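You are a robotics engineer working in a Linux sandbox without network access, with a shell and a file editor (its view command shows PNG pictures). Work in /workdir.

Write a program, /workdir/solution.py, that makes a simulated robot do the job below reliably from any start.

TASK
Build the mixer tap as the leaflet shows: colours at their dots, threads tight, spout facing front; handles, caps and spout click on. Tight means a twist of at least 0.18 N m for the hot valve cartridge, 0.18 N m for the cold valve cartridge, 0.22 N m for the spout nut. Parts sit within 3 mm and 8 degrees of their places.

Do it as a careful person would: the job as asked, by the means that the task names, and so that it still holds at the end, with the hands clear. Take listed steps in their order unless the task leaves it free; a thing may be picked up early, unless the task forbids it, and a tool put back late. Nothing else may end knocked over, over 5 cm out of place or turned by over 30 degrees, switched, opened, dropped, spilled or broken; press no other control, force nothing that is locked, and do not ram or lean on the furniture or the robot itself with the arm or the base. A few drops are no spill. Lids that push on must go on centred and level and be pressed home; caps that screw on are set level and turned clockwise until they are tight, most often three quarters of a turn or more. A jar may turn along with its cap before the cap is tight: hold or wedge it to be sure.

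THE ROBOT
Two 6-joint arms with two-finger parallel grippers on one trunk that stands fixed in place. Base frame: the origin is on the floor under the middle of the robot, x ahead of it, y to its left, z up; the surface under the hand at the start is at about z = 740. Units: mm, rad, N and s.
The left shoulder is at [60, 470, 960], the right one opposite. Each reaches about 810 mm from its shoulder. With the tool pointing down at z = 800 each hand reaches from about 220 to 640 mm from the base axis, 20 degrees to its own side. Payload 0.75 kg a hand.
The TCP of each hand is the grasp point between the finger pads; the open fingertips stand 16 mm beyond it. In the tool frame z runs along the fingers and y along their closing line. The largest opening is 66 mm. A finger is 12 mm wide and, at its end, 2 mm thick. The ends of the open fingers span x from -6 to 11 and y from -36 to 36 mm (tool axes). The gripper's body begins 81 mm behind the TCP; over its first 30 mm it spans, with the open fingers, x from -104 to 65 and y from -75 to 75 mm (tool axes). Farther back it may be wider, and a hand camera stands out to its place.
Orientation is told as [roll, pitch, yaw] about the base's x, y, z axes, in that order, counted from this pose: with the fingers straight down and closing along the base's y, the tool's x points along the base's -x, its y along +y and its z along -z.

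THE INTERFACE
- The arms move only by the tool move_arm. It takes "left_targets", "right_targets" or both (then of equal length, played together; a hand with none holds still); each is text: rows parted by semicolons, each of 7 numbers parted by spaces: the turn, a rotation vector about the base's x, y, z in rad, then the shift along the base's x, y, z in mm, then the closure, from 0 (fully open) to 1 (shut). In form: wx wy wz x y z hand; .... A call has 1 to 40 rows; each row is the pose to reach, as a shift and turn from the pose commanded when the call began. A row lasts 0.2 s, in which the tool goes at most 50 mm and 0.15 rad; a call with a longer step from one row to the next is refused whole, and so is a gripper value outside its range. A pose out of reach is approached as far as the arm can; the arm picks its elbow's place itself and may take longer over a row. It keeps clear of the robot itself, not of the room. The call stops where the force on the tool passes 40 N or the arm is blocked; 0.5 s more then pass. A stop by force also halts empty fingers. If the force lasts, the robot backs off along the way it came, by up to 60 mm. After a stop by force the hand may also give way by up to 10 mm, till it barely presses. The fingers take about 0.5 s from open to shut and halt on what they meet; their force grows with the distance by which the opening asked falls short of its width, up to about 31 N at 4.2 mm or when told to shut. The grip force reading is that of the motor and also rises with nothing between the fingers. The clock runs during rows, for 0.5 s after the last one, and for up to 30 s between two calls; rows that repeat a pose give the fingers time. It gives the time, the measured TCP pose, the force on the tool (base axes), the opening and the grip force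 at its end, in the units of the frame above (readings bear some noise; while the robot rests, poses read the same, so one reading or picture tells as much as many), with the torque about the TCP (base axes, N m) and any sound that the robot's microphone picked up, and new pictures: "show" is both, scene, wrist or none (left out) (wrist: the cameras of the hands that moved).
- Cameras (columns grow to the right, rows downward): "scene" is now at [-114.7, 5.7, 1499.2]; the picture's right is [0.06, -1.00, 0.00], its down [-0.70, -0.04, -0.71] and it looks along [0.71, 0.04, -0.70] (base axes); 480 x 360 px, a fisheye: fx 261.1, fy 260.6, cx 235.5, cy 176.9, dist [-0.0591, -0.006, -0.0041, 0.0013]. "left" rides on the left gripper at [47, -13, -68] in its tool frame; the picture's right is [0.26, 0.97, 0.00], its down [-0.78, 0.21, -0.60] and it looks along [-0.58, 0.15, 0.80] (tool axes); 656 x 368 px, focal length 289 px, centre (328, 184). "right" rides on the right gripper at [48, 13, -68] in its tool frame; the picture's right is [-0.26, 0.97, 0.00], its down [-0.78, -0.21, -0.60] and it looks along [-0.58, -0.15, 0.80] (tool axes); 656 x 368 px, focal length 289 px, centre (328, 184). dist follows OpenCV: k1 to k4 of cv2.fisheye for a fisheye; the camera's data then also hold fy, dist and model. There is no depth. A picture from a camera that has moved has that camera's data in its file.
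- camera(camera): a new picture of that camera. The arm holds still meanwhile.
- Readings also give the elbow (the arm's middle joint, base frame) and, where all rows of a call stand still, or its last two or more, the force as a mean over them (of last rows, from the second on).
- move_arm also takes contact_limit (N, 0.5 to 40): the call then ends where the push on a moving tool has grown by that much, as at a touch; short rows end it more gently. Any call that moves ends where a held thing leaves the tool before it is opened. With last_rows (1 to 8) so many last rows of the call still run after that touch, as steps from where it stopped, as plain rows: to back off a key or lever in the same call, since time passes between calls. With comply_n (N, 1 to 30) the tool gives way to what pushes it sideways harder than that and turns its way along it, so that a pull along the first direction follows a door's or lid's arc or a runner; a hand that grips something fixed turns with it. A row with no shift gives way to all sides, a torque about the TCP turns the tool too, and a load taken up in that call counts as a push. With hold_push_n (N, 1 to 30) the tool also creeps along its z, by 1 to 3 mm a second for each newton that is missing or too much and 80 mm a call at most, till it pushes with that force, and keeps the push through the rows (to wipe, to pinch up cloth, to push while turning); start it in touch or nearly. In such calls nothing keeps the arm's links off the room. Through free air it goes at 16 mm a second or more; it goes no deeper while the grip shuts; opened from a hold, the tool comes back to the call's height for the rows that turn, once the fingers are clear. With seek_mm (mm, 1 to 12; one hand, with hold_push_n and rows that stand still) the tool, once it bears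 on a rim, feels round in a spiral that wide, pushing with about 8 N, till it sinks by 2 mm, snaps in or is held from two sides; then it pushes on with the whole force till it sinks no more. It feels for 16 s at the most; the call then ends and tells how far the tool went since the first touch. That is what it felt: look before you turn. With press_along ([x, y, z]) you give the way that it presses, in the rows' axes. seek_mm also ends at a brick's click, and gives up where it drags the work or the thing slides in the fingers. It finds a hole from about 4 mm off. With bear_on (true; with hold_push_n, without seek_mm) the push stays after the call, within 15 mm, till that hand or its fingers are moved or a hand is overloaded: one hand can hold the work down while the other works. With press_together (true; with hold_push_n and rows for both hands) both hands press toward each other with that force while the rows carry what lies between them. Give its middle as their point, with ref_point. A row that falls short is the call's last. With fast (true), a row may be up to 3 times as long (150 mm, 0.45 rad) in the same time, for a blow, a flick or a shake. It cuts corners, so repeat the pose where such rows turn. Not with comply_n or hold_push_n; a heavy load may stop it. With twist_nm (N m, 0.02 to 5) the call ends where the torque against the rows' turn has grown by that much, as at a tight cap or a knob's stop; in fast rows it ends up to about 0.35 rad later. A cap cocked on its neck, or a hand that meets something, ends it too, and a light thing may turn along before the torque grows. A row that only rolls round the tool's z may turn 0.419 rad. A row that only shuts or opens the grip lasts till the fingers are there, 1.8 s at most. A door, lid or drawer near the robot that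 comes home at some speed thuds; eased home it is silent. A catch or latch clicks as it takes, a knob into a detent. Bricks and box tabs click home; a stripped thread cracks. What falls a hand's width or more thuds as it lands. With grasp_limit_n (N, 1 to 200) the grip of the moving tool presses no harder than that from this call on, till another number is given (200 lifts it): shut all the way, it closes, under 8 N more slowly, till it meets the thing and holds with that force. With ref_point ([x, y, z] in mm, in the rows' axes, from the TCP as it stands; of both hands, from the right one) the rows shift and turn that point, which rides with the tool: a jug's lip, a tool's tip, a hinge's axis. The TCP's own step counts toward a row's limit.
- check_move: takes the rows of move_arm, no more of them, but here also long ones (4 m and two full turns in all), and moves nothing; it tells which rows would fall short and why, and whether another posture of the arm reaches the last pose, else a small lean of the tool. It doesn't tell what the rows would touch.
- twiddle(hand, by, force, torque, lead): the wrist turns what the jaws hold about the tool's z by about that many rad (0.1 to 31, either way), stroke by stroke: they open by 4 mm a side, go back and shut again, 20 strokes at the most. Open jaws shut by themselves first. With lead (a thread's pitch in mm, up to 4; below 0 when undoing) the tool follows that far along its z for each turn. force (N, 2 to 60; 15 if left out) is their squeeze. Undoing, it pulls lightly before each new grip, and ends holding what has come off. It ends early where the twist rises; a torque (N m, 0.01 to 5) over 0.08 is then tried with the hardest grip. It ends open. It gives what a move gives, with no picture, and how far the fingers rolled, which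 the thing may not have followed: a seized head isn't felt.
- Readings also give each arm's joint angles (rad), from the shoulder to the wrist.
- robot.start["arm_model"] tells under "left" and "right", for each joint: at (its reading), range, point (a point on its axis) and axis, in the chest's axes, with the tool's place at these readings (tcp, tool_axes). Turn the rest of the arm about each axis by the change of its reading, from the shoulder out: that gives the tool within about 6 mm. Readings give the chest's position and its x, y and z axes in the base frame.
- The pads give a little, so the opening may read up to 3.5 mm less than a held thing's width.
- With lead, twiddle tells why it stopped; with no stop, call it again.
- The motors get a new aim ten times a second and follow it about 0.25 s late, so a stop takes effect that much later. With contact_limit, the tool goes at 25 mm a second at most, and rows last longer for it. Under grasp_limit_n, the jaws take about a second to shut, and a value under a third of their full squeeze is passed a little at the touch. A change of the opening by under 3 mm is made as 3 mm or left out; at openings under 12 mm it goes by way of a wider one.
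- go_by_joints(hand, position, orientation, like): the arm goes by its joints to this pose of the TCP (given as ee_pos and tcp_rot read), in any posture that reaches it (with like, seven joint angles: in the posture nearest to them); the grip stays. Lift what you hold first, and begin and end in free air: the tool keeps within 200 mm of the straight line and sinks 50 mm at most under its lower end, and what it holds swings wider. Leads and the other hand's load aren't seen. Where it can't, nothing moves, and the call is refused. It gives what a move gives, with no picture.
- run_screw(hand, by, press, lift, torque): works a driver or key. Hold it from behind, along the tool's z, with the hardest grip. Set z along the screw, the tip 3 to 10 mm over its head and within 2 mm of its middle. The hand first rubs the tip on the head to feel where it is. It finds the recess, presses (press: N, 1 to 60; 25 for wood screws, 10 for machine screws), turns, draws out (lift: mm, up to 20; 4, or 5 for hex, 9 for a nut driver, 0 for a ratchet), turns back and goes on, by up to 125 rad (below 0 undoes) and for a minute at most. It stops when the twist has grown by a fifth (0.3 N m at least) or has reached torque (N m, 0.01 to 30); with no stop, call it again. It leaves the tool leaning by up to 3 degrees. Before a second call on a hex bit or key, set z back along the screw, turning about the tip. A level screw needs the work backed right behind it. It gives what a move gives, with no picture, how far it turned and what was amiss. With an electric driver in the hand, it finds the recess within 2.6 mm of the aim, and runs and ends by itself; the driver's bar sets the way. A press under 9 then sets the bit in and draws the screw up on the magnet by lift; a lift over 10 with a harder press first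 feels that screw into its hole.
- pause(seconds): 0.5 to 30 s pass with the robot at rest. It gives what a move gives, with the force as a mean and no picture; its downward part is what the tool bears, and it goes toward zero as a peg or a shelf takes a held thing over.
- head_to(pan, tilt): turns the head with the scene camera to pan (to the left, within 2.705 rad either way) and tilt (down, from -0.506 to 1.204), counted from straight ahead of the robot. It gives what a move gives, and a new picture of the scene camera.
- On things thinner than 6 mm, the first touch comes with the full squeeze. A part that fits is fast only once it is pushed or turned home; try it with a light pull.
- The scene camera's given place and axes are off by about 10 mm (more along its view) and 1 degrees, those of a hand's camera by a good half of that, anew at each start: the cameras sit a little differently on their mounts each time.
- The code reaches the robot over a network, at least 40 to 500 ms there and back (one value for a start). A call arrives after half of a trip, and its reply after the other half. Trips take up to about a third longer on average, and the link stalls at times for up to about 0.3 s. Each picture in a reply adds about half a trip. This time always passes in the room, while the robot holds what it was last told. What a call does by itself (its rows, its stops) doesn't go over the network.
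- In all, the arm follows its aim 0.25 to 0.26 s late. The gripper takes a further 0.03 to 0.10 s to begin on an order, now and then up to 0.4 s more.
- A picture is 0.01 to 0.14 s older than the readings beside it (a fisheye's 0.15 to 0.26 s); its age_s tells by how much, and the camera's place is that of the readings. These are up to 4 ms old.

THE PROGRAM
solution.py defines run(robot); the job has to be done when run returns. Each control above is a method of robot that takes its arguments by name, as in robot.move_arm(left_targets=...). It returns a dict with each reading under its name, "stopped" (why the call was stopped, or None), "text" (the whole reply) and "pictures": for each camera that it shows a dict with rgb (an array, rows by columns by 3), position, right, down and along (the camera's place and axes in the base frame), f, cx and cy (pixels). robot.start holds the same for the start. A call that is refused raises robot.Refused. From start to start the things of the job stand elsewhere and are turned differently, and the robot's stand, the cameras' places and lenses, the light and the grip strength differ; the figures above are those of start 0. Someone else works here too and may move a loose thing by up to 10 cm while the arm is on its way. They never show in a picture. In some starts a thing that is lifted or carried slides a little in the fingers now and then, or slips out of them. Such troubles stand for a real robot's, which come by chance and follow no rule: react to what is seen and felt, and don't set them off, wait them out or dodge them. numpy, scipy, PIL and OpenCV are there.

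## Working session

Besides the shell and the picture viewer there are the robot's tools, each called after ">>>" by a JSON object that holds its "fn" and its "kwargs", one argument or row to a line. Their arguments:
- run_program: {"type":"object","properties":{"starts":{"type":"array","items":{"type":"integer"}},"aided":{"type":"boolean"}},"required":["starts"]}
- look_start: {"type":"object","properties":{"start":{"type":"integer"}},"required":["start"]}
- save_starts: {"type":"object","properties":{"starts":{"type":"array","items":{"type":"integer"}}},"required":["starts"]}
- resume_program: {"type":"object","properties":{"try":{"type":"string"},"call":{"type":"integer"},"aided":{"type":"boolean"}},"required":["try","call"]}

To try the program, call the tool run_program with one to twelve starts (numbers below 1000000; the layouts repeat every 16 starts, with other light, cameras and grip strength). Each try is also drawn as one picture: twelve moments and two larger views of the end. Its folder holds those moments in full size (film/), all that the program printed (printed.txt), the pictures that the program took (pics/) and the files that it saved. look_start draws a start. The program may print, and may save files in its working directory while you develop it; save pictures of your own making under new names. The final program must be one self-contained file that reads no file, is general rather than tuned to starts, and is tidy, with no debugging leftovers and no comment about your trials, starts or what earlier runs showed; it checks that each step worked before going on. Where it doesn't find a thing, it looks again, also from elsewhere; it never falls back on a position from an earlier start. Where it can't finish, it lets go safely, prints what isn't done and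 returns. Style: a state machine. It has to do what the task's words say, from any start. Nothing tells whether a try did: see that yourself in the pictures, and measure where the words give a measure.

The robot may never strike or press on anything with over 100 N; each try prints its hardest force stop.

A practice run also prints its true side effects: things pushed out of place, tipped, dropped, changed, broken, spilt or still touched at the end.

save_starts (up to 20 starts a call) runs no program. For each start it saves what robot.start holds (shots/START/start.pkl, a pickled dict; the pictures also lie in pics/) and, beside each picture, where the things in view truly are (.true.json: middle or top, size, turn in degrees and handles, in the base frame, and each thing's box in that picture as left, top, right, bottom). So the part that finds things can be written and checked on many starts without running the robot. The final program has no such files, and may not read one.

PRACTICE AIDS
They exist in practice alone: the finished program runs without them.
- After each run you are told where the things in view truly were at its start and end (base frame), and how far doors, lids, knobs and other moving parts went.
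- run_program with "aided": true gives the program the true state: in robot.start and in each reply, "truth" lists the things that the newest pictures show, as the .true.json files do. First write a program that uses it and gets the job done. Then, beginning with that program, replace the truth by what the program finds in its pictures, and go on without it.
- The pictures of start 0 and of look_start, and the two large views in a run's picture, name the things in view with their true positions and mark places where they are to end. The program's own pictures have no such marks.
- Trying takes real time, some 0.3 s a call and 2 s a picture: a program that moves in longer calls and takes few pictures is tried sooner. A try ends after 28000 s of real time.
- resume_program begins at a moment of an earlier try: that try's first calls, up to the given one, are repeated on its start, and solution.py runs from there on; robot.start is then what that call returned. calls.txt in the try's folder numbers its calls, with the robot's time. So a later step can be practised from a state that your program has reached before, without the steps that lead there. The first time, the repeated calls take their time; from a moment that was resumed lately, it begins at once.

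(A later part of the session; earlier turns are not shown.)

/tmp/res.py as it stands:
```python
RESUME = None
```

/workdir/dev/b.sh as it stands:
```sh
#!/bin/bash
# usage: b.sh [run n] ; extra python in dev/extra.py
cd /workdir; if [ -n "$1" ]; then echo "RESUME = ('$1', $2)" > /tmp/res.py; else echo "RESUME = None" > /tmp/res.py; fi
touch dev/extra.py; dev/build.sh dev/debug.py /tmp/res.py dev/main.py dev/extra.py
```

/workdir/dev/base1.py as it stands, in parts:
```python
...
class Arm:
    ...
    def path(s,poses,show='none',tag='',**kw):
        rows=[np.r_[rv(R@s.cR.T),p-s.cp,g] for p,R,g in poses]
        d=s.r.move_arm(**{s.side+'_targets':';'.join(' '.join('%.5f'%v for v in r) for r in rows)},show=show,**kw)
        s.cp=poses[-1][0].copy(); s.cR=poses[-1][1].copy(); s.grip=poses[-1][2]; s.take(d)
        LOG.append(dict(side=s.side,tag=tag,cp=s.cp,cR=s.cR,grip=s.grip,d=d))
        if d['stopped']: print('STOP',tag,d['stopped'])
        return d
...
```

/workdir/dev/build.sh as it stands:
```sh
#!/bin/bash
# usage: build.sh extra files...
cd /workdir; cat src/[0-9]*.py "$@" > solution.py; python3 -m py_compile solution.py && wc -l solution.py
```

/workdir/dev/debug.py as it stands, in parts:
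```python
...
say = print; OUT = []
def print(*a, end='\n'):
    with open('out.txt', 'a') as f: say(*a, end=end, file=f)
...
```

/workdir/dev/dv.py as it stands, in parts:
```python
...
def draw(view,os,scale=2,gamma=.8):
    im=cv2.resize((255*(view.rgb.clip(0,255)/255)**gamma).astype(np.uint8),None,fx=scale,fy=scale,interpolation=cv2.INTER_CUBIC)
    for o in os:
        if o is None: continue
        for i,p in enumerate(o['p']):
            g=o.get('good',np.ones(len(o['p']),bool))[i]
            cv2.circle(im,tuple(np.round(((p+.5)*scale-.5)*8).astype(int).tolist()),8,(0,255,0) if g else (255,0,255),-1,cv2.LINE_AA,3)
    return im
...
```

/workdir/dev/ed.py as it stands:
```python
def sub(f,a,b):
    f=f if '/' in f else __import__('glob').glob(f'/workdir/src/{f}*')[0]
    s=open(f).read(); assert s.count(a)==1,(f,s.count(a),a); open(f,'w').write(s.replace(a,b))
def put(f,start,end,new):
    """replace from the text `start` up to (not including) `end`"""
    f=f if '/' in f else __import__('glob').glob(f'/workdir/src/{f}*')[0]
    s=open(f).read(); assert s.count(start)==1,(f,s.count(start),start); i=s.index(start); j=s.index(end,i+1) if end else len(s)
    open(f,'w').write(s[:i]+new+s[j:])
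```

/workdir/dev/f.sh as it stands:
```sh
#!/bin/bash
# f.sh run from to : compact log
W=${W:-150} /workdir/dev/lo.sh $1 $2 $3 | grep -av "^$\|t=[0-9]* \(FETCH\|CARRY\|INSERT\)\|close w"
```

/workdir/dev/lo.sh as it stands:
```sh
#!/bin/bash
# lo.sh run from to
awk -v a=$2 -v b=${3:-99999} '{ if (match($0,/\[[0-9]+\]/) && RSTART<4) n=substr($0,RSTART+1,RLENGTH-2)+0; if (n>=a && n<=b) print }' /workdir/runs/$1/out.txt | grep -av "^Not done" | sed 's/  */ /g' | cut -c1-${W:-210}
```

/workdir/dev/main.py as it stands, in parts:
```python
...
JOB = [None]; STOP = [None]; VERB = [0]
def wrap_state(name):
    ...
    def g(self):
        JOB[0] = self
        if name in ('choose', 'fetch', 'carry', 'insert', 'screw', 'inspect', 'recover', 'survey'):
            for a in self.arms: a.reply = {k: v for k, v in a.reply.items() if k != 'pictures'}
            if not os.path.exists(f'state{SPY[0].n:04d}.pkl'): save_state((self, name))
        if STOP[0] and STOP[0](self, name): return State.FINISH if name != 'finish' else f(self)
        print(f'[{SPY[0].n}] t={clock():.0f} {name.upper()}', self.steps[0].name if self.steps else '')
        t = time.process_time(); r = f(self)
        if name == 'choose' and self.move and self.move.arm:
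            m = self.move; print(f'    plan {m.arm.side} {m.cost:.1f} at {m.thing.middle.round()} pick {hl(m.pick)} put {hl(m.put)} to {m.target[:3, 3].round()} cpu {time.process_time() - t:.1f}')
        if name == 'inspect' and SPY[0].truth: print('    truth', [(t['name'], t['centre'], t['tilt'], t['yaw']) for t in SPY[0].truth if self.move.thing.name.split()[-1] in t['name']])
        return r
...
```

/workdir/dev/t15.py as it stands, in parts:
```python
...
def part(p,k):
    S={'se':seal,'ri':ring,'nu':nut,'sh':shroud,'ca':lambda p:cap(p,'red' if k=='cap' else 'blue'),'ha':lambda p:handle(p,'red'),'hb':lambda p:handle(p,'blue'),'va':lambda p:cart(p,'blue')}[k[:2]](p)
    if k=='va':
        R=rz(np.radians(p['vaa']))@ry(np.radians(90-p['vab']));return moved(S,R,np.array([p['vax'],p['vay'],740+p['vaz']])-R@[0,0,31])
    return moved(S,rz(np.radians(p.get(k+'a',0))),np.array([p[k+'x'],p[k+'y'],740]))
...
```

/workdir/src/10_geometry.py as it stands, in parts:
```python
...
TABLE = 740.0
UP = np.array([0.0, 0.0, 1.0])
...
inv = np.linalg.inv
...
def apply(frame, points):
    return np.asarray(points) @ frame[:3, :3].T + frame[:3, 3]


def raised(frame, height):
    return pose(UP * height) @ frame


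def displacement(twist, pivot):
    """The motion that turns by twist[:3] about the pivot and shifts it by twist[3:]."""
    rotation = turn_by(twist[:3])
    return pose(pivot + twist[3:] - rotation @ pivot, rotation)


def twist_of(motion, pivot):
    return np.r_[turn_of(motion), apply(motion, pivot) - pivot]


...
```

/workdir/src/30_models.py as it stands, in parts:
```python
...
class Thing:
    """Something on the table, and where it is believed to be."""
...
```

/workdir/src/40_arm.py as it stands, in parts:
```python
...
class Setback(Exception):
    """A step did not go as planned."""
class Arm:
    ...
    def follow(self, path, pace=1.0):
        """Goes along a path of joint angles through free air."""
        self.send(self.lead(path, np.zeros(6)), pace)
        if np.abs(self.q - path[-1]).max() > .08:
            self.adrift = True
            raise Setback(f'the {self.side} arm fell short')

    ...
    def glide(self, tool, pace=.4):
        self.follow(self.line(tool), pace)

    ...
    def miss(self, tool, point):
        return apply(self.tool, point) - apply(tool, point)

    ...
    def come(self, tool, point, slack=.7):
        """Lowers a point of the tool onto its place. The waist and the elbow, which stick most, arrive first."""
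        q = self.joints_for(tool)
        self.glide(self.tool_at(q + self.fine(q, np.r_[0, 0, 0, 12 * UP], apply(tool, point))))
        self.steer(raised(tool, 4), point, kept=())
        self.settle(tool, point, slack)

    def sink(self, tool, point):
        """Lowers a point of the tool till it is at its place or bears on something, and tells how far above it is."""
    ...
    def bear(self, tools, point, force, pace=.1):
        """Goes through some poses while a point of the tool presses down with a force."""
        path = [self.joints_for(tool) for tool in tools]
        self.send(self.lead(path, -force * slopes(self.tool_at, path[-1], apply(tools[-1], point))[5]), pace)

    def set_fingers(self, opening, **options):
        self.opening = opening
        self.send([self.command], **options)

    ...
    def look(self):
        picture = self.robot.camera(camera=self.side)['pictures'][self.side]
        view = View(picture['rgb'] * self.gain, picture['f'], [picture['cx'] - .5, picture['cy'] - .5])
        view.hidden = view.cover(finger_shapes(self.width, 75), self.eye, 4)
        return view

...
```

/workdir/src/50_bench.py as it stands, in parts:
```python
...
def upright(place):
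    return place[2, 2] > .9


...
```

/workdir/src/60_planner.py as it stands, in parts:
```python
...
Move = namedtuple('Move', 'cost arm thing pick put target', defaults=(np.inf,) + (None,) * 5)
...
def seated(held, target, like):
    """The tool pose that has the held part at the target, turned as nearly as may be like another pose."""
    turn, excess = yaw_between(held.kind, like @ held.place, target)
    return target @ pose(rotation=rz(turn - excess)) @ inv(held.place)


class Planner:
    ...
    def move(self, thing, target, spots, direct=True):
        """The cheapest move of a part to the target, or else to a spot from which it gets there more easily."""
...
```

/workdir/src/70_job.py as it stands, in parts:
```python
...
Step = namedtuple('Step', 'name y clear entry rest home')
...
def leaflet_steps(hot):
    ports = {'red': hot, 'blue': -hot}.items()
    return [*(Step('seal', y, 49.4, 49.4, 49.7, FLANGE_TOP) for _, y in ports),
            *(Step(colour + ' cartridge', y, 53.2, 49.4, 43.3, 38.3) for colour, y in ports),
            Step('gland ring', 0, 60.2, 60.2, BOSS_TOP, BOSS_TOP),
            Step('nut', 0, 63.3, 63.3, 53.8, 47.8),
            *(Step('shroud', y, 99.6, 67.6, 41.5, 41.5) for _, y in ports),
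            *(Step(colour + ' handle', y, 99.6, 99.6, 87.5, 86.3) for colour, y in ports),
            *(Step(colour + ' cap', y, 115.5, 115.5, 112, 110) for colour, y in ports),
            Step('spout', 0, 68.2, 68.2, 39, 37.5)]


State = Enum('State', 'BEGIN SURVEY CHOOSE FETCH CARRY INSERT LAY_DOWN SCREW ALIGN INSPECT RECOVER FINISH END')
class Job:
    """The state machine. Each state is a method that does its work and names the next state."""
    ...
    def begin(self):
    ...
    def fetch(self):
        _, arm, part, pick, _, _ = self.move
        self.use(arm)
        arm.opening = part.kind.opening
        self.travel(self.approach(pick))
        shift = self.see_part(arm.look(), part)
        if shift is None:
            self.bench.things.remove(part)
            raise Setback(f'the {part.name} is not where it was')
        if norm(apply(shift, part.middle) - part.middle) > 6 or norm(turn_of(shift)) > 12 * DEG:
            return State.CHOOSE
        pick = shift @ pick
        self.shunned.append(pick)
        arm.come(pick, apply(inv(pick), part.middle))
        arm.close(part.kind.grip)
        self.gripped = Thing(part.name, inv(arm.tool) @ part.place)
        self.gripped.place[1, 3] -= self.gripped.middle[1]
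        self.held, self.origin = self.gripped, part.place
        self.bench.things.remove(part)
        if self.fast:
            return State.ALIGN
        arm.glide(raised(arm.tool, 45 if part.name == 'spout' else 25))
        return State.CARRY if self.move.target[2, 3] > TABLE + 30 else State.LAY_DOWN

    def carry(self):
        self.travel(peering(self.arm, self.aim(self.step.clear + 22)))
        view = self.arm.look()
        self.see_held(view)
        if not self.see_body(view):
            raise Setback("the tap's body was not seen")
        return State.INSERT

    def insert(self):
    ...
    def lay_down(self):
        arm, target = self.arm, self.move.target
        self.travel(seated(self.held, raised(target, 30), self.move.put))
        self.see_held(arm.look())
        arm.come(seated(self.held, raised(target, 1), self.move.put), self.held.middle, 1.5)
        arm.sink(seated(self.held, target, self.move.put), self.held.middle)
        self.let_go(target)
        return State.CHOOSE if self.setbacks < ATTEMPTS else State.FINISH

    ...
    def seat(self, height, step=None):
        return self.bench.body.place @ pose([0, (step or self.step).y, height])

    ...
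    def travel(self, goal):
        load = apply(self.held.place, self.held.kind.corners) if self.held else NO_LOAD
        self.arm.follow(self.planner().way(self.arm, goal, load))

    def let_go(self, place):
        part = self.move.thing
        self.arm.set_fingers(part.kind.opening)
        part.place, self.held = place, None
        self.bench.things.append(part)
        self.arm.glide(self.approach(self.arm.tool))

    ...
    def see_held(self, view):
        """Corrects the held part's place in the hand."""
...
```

```bash
cd /workdir && cp -r src dev/src_ctx4 && python3 - <<'E'
import sys; sys.path.insert(0,'dev')
from ed import *
sub('40','''    def set_fingers(self''','''    def draw(self, start, point, height):
        """Draws a point of the tool straight up out of a hole. Where it binds, it eases off and then pulls harder."""
        for pull in 3, 6, 9, 12:
            rise, before = self.miss(start, point)[2], -np.inf
            while rise > before + 3:
                if rise > height:
                    return
                self.bear([raised(start, rise + step) for step in (1.5, 9)], point, -pull)
                rise, before = self.miss(start, point)[2], rise
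            self.follow([self.q], .2)
        raise Setback(f'the {self.side} hand cannot draw the part out')

    def set_fingers(self''')
sub('70',"        arm.glide(raised(arm.tool, 45 if part.name == 'spout' else 25))\n","""        if part.name == 'spout' and upright(part.place):
            tilt = np.r_[np.cross(part.place[:3, 2], UP), 0, 0, 0]
            arm.draw(displacement(tilt, apply(part.place, 15 * UP)) @ arm.tool, self.foot, 32)
        arm.glide(raised(arm.tool, 25))
""")
sub('70',"Step('spout', 0, 68.2, 68.2, 39, 37.5)","Step('spout', 0, 68.2, 68.2, 42.5, 41)")
sub('70',"raised(target, 30), self.move.put))","raised(target, 50), self.move.put))")
E
cat > dev/extra.py <<'E'
VERB[0] = 1
def main(r):
    job = Job(r); JOB[0] = job; job.begin(); steps = job.steps
    job.bench.things += [Thing(s.name, job.seat(s.home, s)) for s in steps[:-1]]
    for t in job.bench.things:
        if t.kind.hue and t.place[2, 3] > TABLE + 30: t.fitted = True
    job.steps = steps[-1:]; job.rescue = lambda: Move()
    for k in range(3):
        try:
            st = State.CHOOSE
            while st != State.CARRY: st = getattr(job, st.name.lower())()
            arm = job.arm; job.see_held(arm.look()); print('   inhand', twist_of(job.held.place @ inv(job.gripped.place), job.held.middle).round(3))
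            if k == 0:
                job.carry()
            t = job.origin.copy(); t[:3, :3] = np.eye(3); t[0, 3] -= .5
            job.travel(seated(job.held, raised(t, 55), job.move.pick))
            arm.come(seated(job.held, raised(t, 35), job.move.pick), job.foot, .5)
            if arm.sink(seated(job.held, t, job.move.pick), job.foot) > 8: say('stuck'); break
            job.let_go(job.origin); job.shunned.clear()
        except Setback as e:
            say(e); break
del Job.begin; Job.begin = _begin if 0 else None
E
sed -i '$d' dev/extra.py; sed -i "s/if name in ('choose', 'fetch', 'carry', 'insert', 'screw', 'inspect', 'recover', 'survey'):/if 'rescue' not in self.__dict__ and name in ('choose', 'fetch', 'carry', 'insert', 'screw', 'inspect', 'recover', 'survey'):/" dev/main.py; dev/b.sh
```

```text
1834 solution.py
```

>>> {"fn": "run_program", "kwargs": {
  "starts": [2,4,13,1],
  "aided": true
}}

```text
start 2: the program ran to its end; ended at 100 s after 48 calls; force stops 0; side effects: hk spout is still touched; picture: runs/040_start2/film.png
truly, at the start (base frame, mm): valve seal middle [429.0, 345.0, 743.0], turned 142.0 degrees; chrome shroud middle [647.0, 362.0, 759.0], turned -46.0 degrees; valve seal middle [427.0, -137.0, 743.0], turned 47.0 degrees; chrome shroud middle [370.0, -253.0, 759.0], turned 178.0 degrees; nylon gland ring middle [520.0, -179.0, 743.0], turned -3.0 degrees; spout nut middle [698.0, -201.0, 750.0], turned -91.0 degrees; swan neck spout middle [539.0, -260.0, 835.0], turned -90.0 degrees; hot valve cartridge middle [444.0, 434.0, 753.0], turned 127.0 degrees; cold valve cartridge middle [506.0, 208.0, 753.0], turned 150.0 degrees; hot cross handle middle [333.0, 201.0, 755.0], turned -49.0 degrees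; cold cross handle middle [283.0, -227.0, 755.0], turned -32.0 degrees; hot index cap middle [590.0, 57.0, 746.0], turned -103.0 degrees; cold index cap middle [599.0, -54.0, 746.0], turned -41.0 degrees
truly, at the end (base frame, mm): chrome shroud middle [647.0, 362.0, 759.0], turned -46.0 degrees; valve seal middle [427.0, -137.0, 743.0], turned 47.0 degrees; chrome shroud middle [370.0, -253.0, 759.0], turned 178.0 degrees; nylon gland ring middle [520.0, -179.0, 743.0], turned -3.0 degrees; spout nut middle [698.0, -201.0, 750.0], turned -91.0 degrees; swan neck spout middle [544.0, -258.0, 861.0], turned -92.0 degrees; hot valve cartridge middle [444.0, 434.0, 753.0], turned 127.0 degrees; cold valve cartridge middle [506.0, 208.0, 753.0], turned 150.0 degrees; hot cross handle middle [333.0, 201.0, 755.0], turned -49.0 degrees; cold cross handle middle [283.0, -227.0, 755.0], turned -32.0 degrees; hot index cap middle [590.0, 57.0, 746.0], turned -103.0 degrees; cold index cap middle [599.0, -54.0, 746.0], turned -41.0 degrees; leaflet middle [793.0, 117.0, 873.0], turned -90.0 degrees
stuck
real 59 cpu 7 calls 48

start 4: the program ran to its end; ended at 131 s after 73 calls; force stops 0; side effects: hk spout is still touched; picture: runs/040_start4/film.png
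truly, at the start (base frame, mm): valve seal middle [309.0, 134.0, 743.0], turned 67.0 degrees; chrome shroud middle [427.0, 458.0, 759.0], turned 64.0 degrees; valve seal middle [604.0, 140.0, 743.0], turned -167.0 degrees; chrome shroud middle [441.0, -91.0, 759.0], turned 30.0 degrees; nylon gland ring middle [432.0, 334.0, 743.0], turned -37.0 degrees; spout nut middle [353.0, 205.0, 750.0], turned -152.0 degrees; swan neck spout middle [539.0, -160.0, 835.0], turned -90.0 degrees; hot valve cartridge middle [406.0, 89.0, 753.0], turned 13.0 degrees; cold valve cartridge middle [610.0, 436.0, 753.0], turned 131.0 degrees; hot cross handle middle [316.0, 438.0, 755.0], turned 5.0 degrees; cold cross handle middle [574.0, -44.0, 755.0], turned 0.0 degrees; hot index cap middle [373.0, 299.0, 746.0], turned -135.0 degrees; cold index cap middle [369.0, 101.0, 746.0], turned 8.0 degrees
truly, at the end (base frame, mm): valve seal middle [309.0, 134.0, 743.0], turned 67.0 degrees; chrome shroud middle [427.0, 458.0, 759.0], turned 64.0 degrees; valve seal middle [604.0, 140.0, 743.0], turned -167.0 degrees; chrome shroud middle [441.0, -91.0, 759.0], turned 30.0 degrees; spout nut middle [353.0, 205.0, 750.0], turned -152.0 degrees; swan neck spout middle [542.0, -160.0, 862.0], turned -91.0 degrees; hot valve cartridge middle [406.0, 89.0, 753.0], turned 13.0 degrees; cold valve cartridge middle [610.0, 436.0, 753.0], turned 131.0 degrees; hot cross handle middle [316.0, 438.0, 755.0], turned 5.0 degrees; cold cross handle middle [574.0, -44.0, 755.0], turned 0.0 degrees; cold index cap middle [369.0, 101.0, 746.0], turned 8.0 degrees; leaflet middle [759.0, 165.0, 873.0], turned -88.0 degrees
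stuck
real 83 cpu 9 calls 73

start 13: the program ran to its end; ended at 115 s after 55 calls; force stops 0; side effects: none; picture: runs/040_start13/film.png
truly, at the start (base frame, mm): valve seal middle [505.0, -177.0, 743.0], turned -157.0 degrees; chrome shroud middle [365.0, 97.0, 759.0], turned -44.0 degrees; valve seal middle [305.0, -213.0, 743.0], turned 99.0 degrees; chrome shroud middle [474.0, -281.0, 759.0], turned 16.0 degrees; nylon gland ring middle [648.0, 129.0, 743.0], turned 132.0 degrees; spout nut middle [663.0, -112.0, 750.0], turned -142.0 degrees; swan neck spout middle [589.0, -310.0, 835.0], turned -90.0 degrees; hot valve cartridge middle [472.0, 368.0, 753.0], turned -177.0 degrees; cold valve cartridge middle [427.0, 195.0, 753.0], turned 94.0 degrees; hot cross handle middle [598.0, 405.0, 755.0], turned -8.0 degrees; cold cross handle middle [355.0, -95.0, 755.0], turned 118.0 degrees; hot index cap middle [517.0, 240.0, 746.0], turned -15.0 degrees; cold index cap middle [681.0, -242.0, 746.0], turned 48.0 degrees
truly, at the end (base frame, mm): valve seal middle [505.0, -177.0, 743.0], turned -157.0 degrees; chrome shroud middle [365.0, 97.0, 759.0], turned -44.0 degrees; valve seal middle [305.0, -213.0, 743.0], turned 99.0 degrees; chrome shroud middle [474.0, -281.0, 759.0], turned 16.0 degrees; nylon gland ring middle [648.0, 129.0, 743.0], turned 132.0 degrees; spout nut middle [663.0, -112.0, 750.0], turned -142.0 degrees; swan neck spout middle [590.0, -308.0, 835.0], turned -94.0 degrees; hot valve cartridge middle [472.0, 368.0, 753.0], turned -177.0 degrees; cold valve cartridge middle [427.0, 195.0, 753.0], turned 94.0 degrees; hot cross handle middle [598.0, 405.0, 755.0], turned -8.0 degrees; cold cross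 handle middle [355.0, -95.0, 755.0], turned 118.0 degrees; cold index cap middle [681.0, -242.0, 746.0], turned 48.0 degrees; leaflet middle [851.0, -20.0, 873.0], turned -84.0 degrees
the right arm was stopped: stopped in row 10 (right hand): the arm was blocked; the commanded pose is now the measured one
real 71 cpu 8 calls 55

start 1: the program ran to its end; ended at 200 s after 109 calls; force stops 0; side effects: none; picture: runs/040_start1/film.png
truly, at the start (base frame, mm): valve seal middle [601.0, -165.0, 743.0], turned 35.0 degrees; chrome shroud middle [371.0, -180.0, 759.0], turned 60.0 degrees; valve seal middle [345.0, -57.0, 743.0], turned -18.0 degrees; chrome shroud middle [626.0, -240.0, 759.0], turned -161.0 degrees; nylon gland ring middle [337.0, -379.0, 743.0], turned 126.0 degrees; spout nut middle [496.0, -343.0, 750.0], turned -104.0 degrees; swan neck spout middle [539.0, -460.0, 835.0], turned -90.0 degrees; hot valve cartridge middle [324.0, 174.0, 753.0], turned 149.0 degrees; cold valve cartridge middle [263.0, 84.0, 753.0], turned -32.0 degrees; hot cross handle middle [435.0, 252.0, 755.0], turned 9.0 degrees; cold cross handle middle [602.0, -363.0, 755.0], turned 38.0 degrees; hot index cap middle [294.0, -110.0, 746.0], turned 22.0 degrees; cold index cap middle [669.0, -352.0, 746.0], turned 79.0 degrees
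truly, at the end (base frame, mm): valve seal middle [601.0, -165.0, 743.0], turned 35.0 degrees; chrome shroud middle [371.0, -180.0, 759.0], turned 60.0 degrees; chrome shroud middle [626.0, -240.0, 759.0], turned -161.0 degrees; nylon gland ring middle [337.0, -379.0, 743.0], turned 126.0 degrees; spout nut middle [496.0, -343.0, 750.0], turned -104.0 degrees; swan neck spout middle [539.0, -460.0, 835.0], turned -90.0 degrees; hot valve cartridge middle [324.0, 174.0, 753.0], turned 149.0 degrees; cold valve cartridge middle [263.0, 84.0, 753.0], turned -32.0 degrees; hot cross handle middle [435.0, 252.0, 755.0], turned 9.0 degrees; cold cross handle middle [602.0, -363.0, 755.0], turned 38.0 degrees; cold index cap middle [669.0, -352.0, 746.0], turned 79.0 degrees
real 123 cpu 12 calls 109
```

```bash
cd /workdir && for s in 2 4 13 1; do echo == $s; dev/f.sh 040_start$s 21 | grep -av "see_body\|found"; done
```

```text
== 2
 [22] fit see_part 0.69 60 r[0.1 0.1 0.1] t[-5.8 13.4 -0.1]
 [22] fit see_part 0.79 75 r[ 0.1 -0.1 3.9] t[-5.3 11.9 -0.5]
[22] t=51 CHOOSE spout
 plan right 3.7 at [ 583. -251. 846.] pick h-87 l-40 put h-90 l-40 to [497. 61. 782.] cpu 1.4
 [24] fit see_part 0.80 114 r[-0.3 -0. -3.6] t[-0.1 0.6 -1.8]
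 [28] come miss [ 0.1 -0.9 -2.4] a0.4 lag [0, -5, -8, 5, 4, 6] F [-4, 1, 1] w 30.1
 [30] bear F-3 foot [ 91.7 -304.2 22.1] tilt 1.4 lag [1, -56, -10, 11, 0, -3] F [3, 0, -5] w 19.2
 [31] bear F-3 foot [ 93.8 -303. 35. ] tilt 1.5 lag [0, -59, -4, 8, 0, 0] F [-1, 0, -6] w 19.2
 [32] bear F-3 foot [ 92.8 -302.2 47.2] tilt 1.8 lag [0, -58, -11, 3, 3, 7] F [0, 0, -5] w 19.2
 [34] fit see_held 0.34 33 r[ 1. -1.3 1.5] t[-0.5 1.2 -1.3]
 inhand [ 0. -0. 0. -0. 0. 0.]
 [36] fit see_held 0.42 46 r[-0.1 -1.2 0.6] t[1.7 3. 1.4]
 [45] come foot [ 90.8 -311.6 38.7] tilt 0.5 lag [0, -10, -12, 9, 6, -5] F [-7, -2, 0] w 19.2
 [48] sink foot [ 93.4 -309.3 34.8] tilt 0.8 lag [0, 6, -9, -1, 6, 2] F [-1, -1, 6] w 19.2
== 4
 [22] fit see_part 0.76 71 r[0. 0. 0.8] t[ 0.7 -0.5 -0.1]
 [22] fit see_part 0.79 92 r[-0.3 0.3 1.1] t[ 0.6 -1.4 0.6]
[22] t=49 CHOOSE spout
 plan right 5.9 at [ 580. -160. 846.] pick h-110 l-60 put h-110 l-60 to [494. 151. 782.] cpu 1.5
 [24] fit see_part 0.70 121 r[ 0.2 -0.3 -0.9] t[ 0.6 0.2 -0.5]
 [28] come miss [-0.7 -0.6 -1.7] a0.8 lag [1, -8, -6, 8, 2, -2] F [-3, 0, 2] w 30.0
 [30] bear F-3 foot [ 92.2 -307.5 21.6] tilt 1.1 lag [1, -54, 2, 19, 5, -8] F [3, 2, -6] w 19.0
 [31] bear F-3 foot [ 93.3 -306. 33.4] tilt 1.4 lag [1, -55, -11, 6, 1, 6] F [3, 1, -6] w 18.7
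 [32] bear F-3 foot [ 93.2 -305.7 45.4] tilt 1.2 lag [-2, -52, -13, 8, 10, -3] F [0, 0, -6] w 18.7
 [34] fit see_held 0.47 50 r[ 1.1 -3.6 0.2] t[-2.5 0.4 1.4]
 inhand [ 0. -0. -0. 0. -0. 0.]
 [36] fit see_held 0.64 68 r[ 0.9 -1.8 0.9] t[-0.1 -0.6 0.7]
 [44] come foot [ 91.6 -311.1 43.2] tilt 0.9 lag [0, -4, -8, 10, 4, 3] F [-2, -1, 0] w 19.0
 [51] sink foot [ 91.4 -310.6 10.9] tilt 0.8 lag [-1, -5, -9, 4, 1, 2] F [-1, -1, 1] w 19.0
[53] t=102 CHOOSE spout
 plan right 6.0 at [ 581. -160. 846.] pick h-110 l-61 put h-110 l-60 to [494. 151. 782.] cpu 1.3
 [55] fit see_part 0.65 114 r[-0.2 1.8 -0.7] t[ 2.9 -0.3 -0.4]
 [58] come miss [-0.5 -0.8 -2. ] a0.5 lag [0, -7, -4, 11, 4, -3] F [-3, 0, 3] w 30.0
 [60] bear F-3 foot [ 93.3 -307. 20. ] tilt 1.3 lag [1, -57, -2, -2, 3, 15] F [7, 3, -5] w 19.2
 [61] bear F-3 foot [ 93.2 -307.5 30. ] tilt 1.3 lag [1, -55, -13, 9, 6, -4] F [-1, 1, -5] w 19.2
 [62] bear F-3 foot [ 94.9 -306.8 42.3] tilt 1.4 lag [1, -53, -14, 0, 6, 7] F [0, 0, -5] w 19.2
 [63] bear F-3 foot [ 94.8 -307.3 54.8] tilt 1.2 lag [0, -51, -15, 4, 9, 6] F [2, 1, -4] w 19.2
 [65] fit see_held 0.53 56 r[ 0.8 -1. -0.4] t[-0.1 0.2 1.9]
 inhand [ 0. 0. -0. -0. -0. -0.]
 [70] come foot [ 91.6 -311.6 44.1] tilt 0.5 lag [0, -3, -10, 11, 4, -4] F [-2, -1, 0] w 19.2
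 [73] sink foot [ 92.9 -309.5 36.4] tilt 0.5 lag [-1, 5, -9, -2, -1, -1] F [-5, -2, 7] w 19.0
== 13
 [22] fit see_part 0.53 19 r[-0. 0. 0.] t[ 0.1 5.1 -0. ]
 [22] fit see_part 0.31 26 r[-0.1 -0.3 6.9] t[0.2 6.4 0. ]
[22] t=52 CHOOSE spout
 plan right 4.0 at [ 635. -333. 846.] pick h-100 l-50 put h-100 l-50 to [549. -17. 782.] cpu 1.1
 [24] fit see_part 0.78 124 r[ 0.4 -0.3 -0.3] t[-0.8 4.5 -0.6]
 [28] come miss [ 0.5 -0.7 -1.8] a0.4 lag [0, -6, -7, 3, 6, -2] F [-3, 0, 1] w 29.9
 [30] bear F-3 foot [ 92.5 -304.7 23.2] tilt 1.7 lag [0, -59, -10, 9, 1, 1] F [3, -1, -5] w 18.7
 [31] bear F-3 foot [ 93. -304.3 37.9] tilt 1.8 lag [0, -54, -13, 8, 2, 6] F [4, 0, -5] w 18.7
 [32] bear F-3 foot [ 93.6 -304.4 51.8] tilt 1.8 lag [0, -56, -14, 8, 5, 6] F [1, 1, -4] w 18.7
 [34] fit see_held 0.28 32 r[ 0.7 -1. 2.5] t[-3. 1.1 0.8]
 inhand [ 0. -0. 0. -0. 0. 0.]
 [36] fit see_held 0.27 33 r[ 0.4 -1.1 1.4] t[-1.1 1.6 0.6]
 [44] come foot [ 89.5 -312.3 40.4] tilt 0.6 lag [0, -8, -10, 11, -3, -3] F [-6, 1, 1] w 18.7
 [52] sink foot [ 90.9 -309.3 15.3] tilt 0.6 lag [-1, 4, -7, -9, -5, -4] F [-8, -1, 9] w 18.7
[54] t=111 CHOOSE spout
 plan right 4.0 at [ 634. -329. 846.] pick h-101 l-51 put h-100 l-50 to [549. -17. 782.] cpu 1.0
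 [55] ~~ stopped in row 10 (right hand): the arm was blocked; the commanded pose is now the measured one
== 1
 [22] fit see_part 0.75 69 r[ 0.1 -0.1 -0.5] t[ 5.1 -5. 0. ]
 [22] fit see_part 0.82 86 r[ 0.2 0.2 -0.7] t[ 3.1 -4.7 0. ]
[22] t=52 CHOOSE spout
 plan right 0.5 at [ 572. -457. 846.] pick h169 l-2 put h170 l0 to [ 488. -146. 782.] cpu 1.7
 [24] fit see_part 0.82 114 r[-0.5 -0.4 0.3] t[-0.8 -0.7 0.6]
 [28] come miss [-0.3 0.3 -0.5] a0.1 lag [1, -16, -7, -1, -6, 0] F [-6, 0, 0] w 30.0
 [30] bear F-3 foot [ 90.6 -311. 20.7] tilt 0.3 lag [1, -51, -16, 0, 6, 5] F [0, 1, -5] w 18.8
 [31] bear F-3 foot [ 90. -311. 29.5] tilt 0.2 lag [1, -52, -17, 0, 5, 6] F [0, 0, -6] w 18.8
 [32] bear F-3 foot [ 90.9 -311.1 39.3] tilt 0.2 lag [1, -54, -10, 0, 0, 6] F [-1, 1, -6] w 18.8
 [33] bear F-3 foot [ 90.3 -311.6 49. ] tilt 0.3 lag [0, -50, -18, 4, 5, -3] F [-1, 0, -5] w 18.8
 [35] fit see_held 0.88 60 r[-0.4 0.1 -0.7] t[-0.5 -0.1 1.5]
 inhand [-0. 0. -0.01 -0.18 0.01 0.87]
 [37] fit see_held 0.80 57 r[-0.3 0.2 -1.2] t[-0.3 0. -3.1]
 [42] come foot [ 89.3 -311.2 44.3] tilt 0.6 lag [0, -4, -13, 1, 7, -3] F [-3, 0, -1] w 18.8
 [51] sink foot [ 90.6 -311.3 16.6] tilt 0.4 lag [0, 10, -8, 1, -1, -2] F [-10, 0, 9] w 18.8
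[53] t=113 CHOOSE spout
 plan right 0.5 at [ 571. -458. 846.] pick h169 l-2 put h170 l0 to [ 488. -146. 782.] cpu 1.6
 [55] fit see_part 0.81 114 r[-0. 0.1 0.2] t[-3.5 -0.2 0.6]
 [58] come miss [-0.3 0.5 -1.6] a0.6 lag [0, -6, -8, -1, -4, -1] F [-7, 0, 1] w 30.0
 [60] bear F-3 foot [ 86.4 -311.1 23.4] tilt 0.3 lag [1, -46, -17, 0, 2, -2] F [-2, 0, -4] w 19.1
 [61] bear F-3 foot [ 86. -311. 31.3] tilt 0.2 lag [1, -52, -21, 0, 8, -2] F [0, 0, -5] w 19.1
 [62] bear F-3 foot [ 86.8 -310.8 40.8] tilt 0.2 lag [0, -52, -15, 0, 4, -1] F [-1, 0, -5] w 19.1
 [63] bear F-3 foot [ 86.7 -310.8 49.9] tilt 0.2 lag [0, -52, -17, 0, 5, 1] F [-1, 0, -6] w 18.8
 [65] fit see_held 0.86 60 r[-0.4 0.3 0. ] t[-0.4 -0.1 3.3]
 inhand [-0. 0. -0.01 0.23 -0. 1.78]
 [69] come foot [ 84.5 -310.6 45. ] tilt 0.3 lag [1, -9, -11, -5, -7, 0] F [-8, -1, -1] w 18.8
 [78] sink foot [ 85.8 -311.5 12. ] tilt 1.3 lag [1, -4, -11, 0, -5, 6] F [-5, 0, 2] w 18.8
[80] t=155 CHOOSE spout
 plan right 0.5 at [ 568. -458. 847.] pick h170 l-2 put h170 l0 to [ 488. -146. 782.] cpu 1.6
 [82] fit see_part 0.84 114 r[ 0.2 -0.1 0.1] t[-0.2 -0.6 -0.1]
 [86] come miss [ 0. 0.3 -0.8] a0.3 lag [1, -16, -7, -5, 2, 4] F [-2, 0, 0] w 30.0
 [88] bear F-3 foot [ 86.2 -311.8 21.2] tilt 0.2 lag [2, -50, -17, -2, 4, 6] F [1, 0, -5] w 18.8
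 [89] bear F-3 foot [ 86.3 -311.8 30.3] tilt 0.1 lag [2, -54, -12, -2, 0, 6] F [0, 0, -5] w 18.8
 [90] bear F-3 foot [ 86.9 -312.4 41. ] tilt 0.3 lag [1, -50, -13, 1, 1, -1] F [3, 0, -3] w 18.8
 [91] bear F-3 foot [ 86.2 -312.1 50.9] tilt 0.1 lag [1, -51, -14, 1, 0, 4] F [0, 0, -6] w 18.8
 [93] fit see_held 0.85 58 r[-0.2 0.3 -0.5] t[-0.5 -0.1 3.1]
 inhand [-0. 0. -0.02 -0.02 0. 1.2 ]
 [97] come foot [ 84.8 -311.4 45.9] tilt 0.1 lag [1, -10, -10, -1, -6, -4] F [-8, 0, -1] w 18.8
 [107] sink foot [ 85.5 -311.8 10.7] tilt 1.4 lag [0, -5, -5, 3, -4, -3] F [-9, -1, 2] w 18.8
```

```bash
cd /workdir && cat dev/harvest.py dev/t55.py; ls dev/*.pkl; python3 dev/sh.py 040_start13 22_2 24_1 34_0 36_0 -c 2 -s .55; cp pics/m.png pics/m1.png;  python3 dev/sh.py 040_start1 22_2 24_1 35_0 37_0 -c 2 -s .55; python3 -c "
import cv2,numpy as np
cv2.imwrite('/workdir/pics/m.png',np.vstack([cv2.imread('/workdir/pics/m1.png'),cv2.imread('/workdir/pics/m.png')]))"
```

```text
exec(open('/workdir/dev/core.py').read())
class Replay:
    class Refused(Exception): pass
    def __init__(s,run,n): s.L=log(run); s.n=n
    def __getattr__(s,name):
        def call(**kw):
            s.n+=1; e=s.L[s.n]; assert e['name']==name,(e['name'],name); d=dict(e['d'])
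            d['pictures']={c:{**p,'rgb':cv2.imdecode(p['rgb'],1)} for c,p in d['pictures'].items()}; return d
        return call
out=[]; cur={}
def locate(view,shapes,frame,pivot,cov,*a,**k):
    m=_locate(view,shapes,frame,pivot,cov,*a,**k); f=sys._getframe(1); f=f.f_back if f.f_code.co_name=='sight' else f
    if f.f_code.co_name in('see_part','see_held','inspect'):
        part=f.f_locals['part']; ctx=f.f_code.co_name
        out.append(dict(run=cur['run'],n=cur['r'].n,name=part.name,ctx=ctx,share=m.share,rgb=view.rgb.clip(0,255).astype(np.uint8),hidden=np.packbits(view.hidden),focal=view.focal,centre=view.centre,
            prior=frame@part.place,fit=frame@displacement(m.twist,pivot)@part.place,frame=frame,width=cur['job'].arm.width,y=cur['job'].step.y))
    return m
print=lambda *a,**k:None
for run in sys.argv[2:]:
    for n in states(run):
        job,st=load_state(run,n)
        if st not in('fetch','carry','insert','inspect'): continue
        r=Replay(run,n); job.robot=r; cur.update(run=run,r=r,job=job)
        for a in job.arms: a.robot=r
        try: getattr(job,st)()
        except Exception as e:
            if not isinstance(e,Setback): say(run,n,st,repr(e)[:80])
    _L.clear()
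pickle.dump(out,open(f'/workdir/dev/{sys.argv[1]}.pkl','wb'))
from collections import Counter
say(sorted(Counter((s['name'].split()[-1],s['ctx']) for s in out).items()))
exec(open('/workdir/dev/core.py').read())
S=[s for s in samples('gland','sam35') if s['share']>.5]
def scene(p,s,cam):
    X=[lathe('light',(p['R'],0),(p['R'],p['z']),weight=.5),lathe('white',(p['Rt'],p['z'])),lathe('grey',(p['Ri'],p['z']))]
    return [x._replace(doubt=s['ctx']!='see_part') for x in X]
P=dict(R=16.9,z=5.75,Rt=16.75,Ri=12.44)
cams=[s['fit'] if s['ctx']=='see_part' else s['prior'] for s in S]
par,c2,tw=bundle2(P,S,cams,scene,[6,5,4,3,3,2,2,2,2],pivot=[0,0,4])
for s,t in zip(S,tw): print(s['ctx'][-4:],t[3:].round(1),end=' | ')
ims=[zoom(s,scene(par,s,c),c,[0,0,3],24) for s,c in zip(S,c2)]
S=[s for s in samples('seal','sam35') if s['share']>.5]; H=[s for s in S if s['ctx']=='see_held']; S=[s for s in S if s['ctx']!='see_held']
def scene(p,s,cam):
    X=[lathe('dark',(p['R']-.5,0),(p['R'],.5),(p['R'],p['z']-.5),(p['R']-.5,p['z'])),lathe('brass' if s['ctx']=='inspect' else 'light',(p['Ri'],p['z']),weight=.5)]
    return X
P=dict(R=14.8,z=6.46,Ri=12)
cams=[s['fit'] if s['ctx']=='see_part' else s['prior'] for s in S]
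print()
par,c2,tw=bundle2(P,S,cams,scene,[6,5,4,3,3,2,2,2,2],pivot=[0,0,4])
for s,t in zip(S,tw): print(s['ctx'][-4:],t[3:].round(1),end=' | ')
sheet(ims[:4]+ims[8:12]+ims[-2:]+[zoom(s,scene(par,s,c),c,[0,0,3],24) for s,c in zip(S,c2)][2:8]+[zoom(s,[],s['prior'],[0,0,3],28) for s in H[1::6]],5)
dev/ba1.pkl
dev/ba2.pkl
dev/ba3.pkl
dev/init4.pkl
dev/sam35.pkl
dev/sp.pkl
4 (810, 1444, 3)
4 (810, 1444, 3)
```

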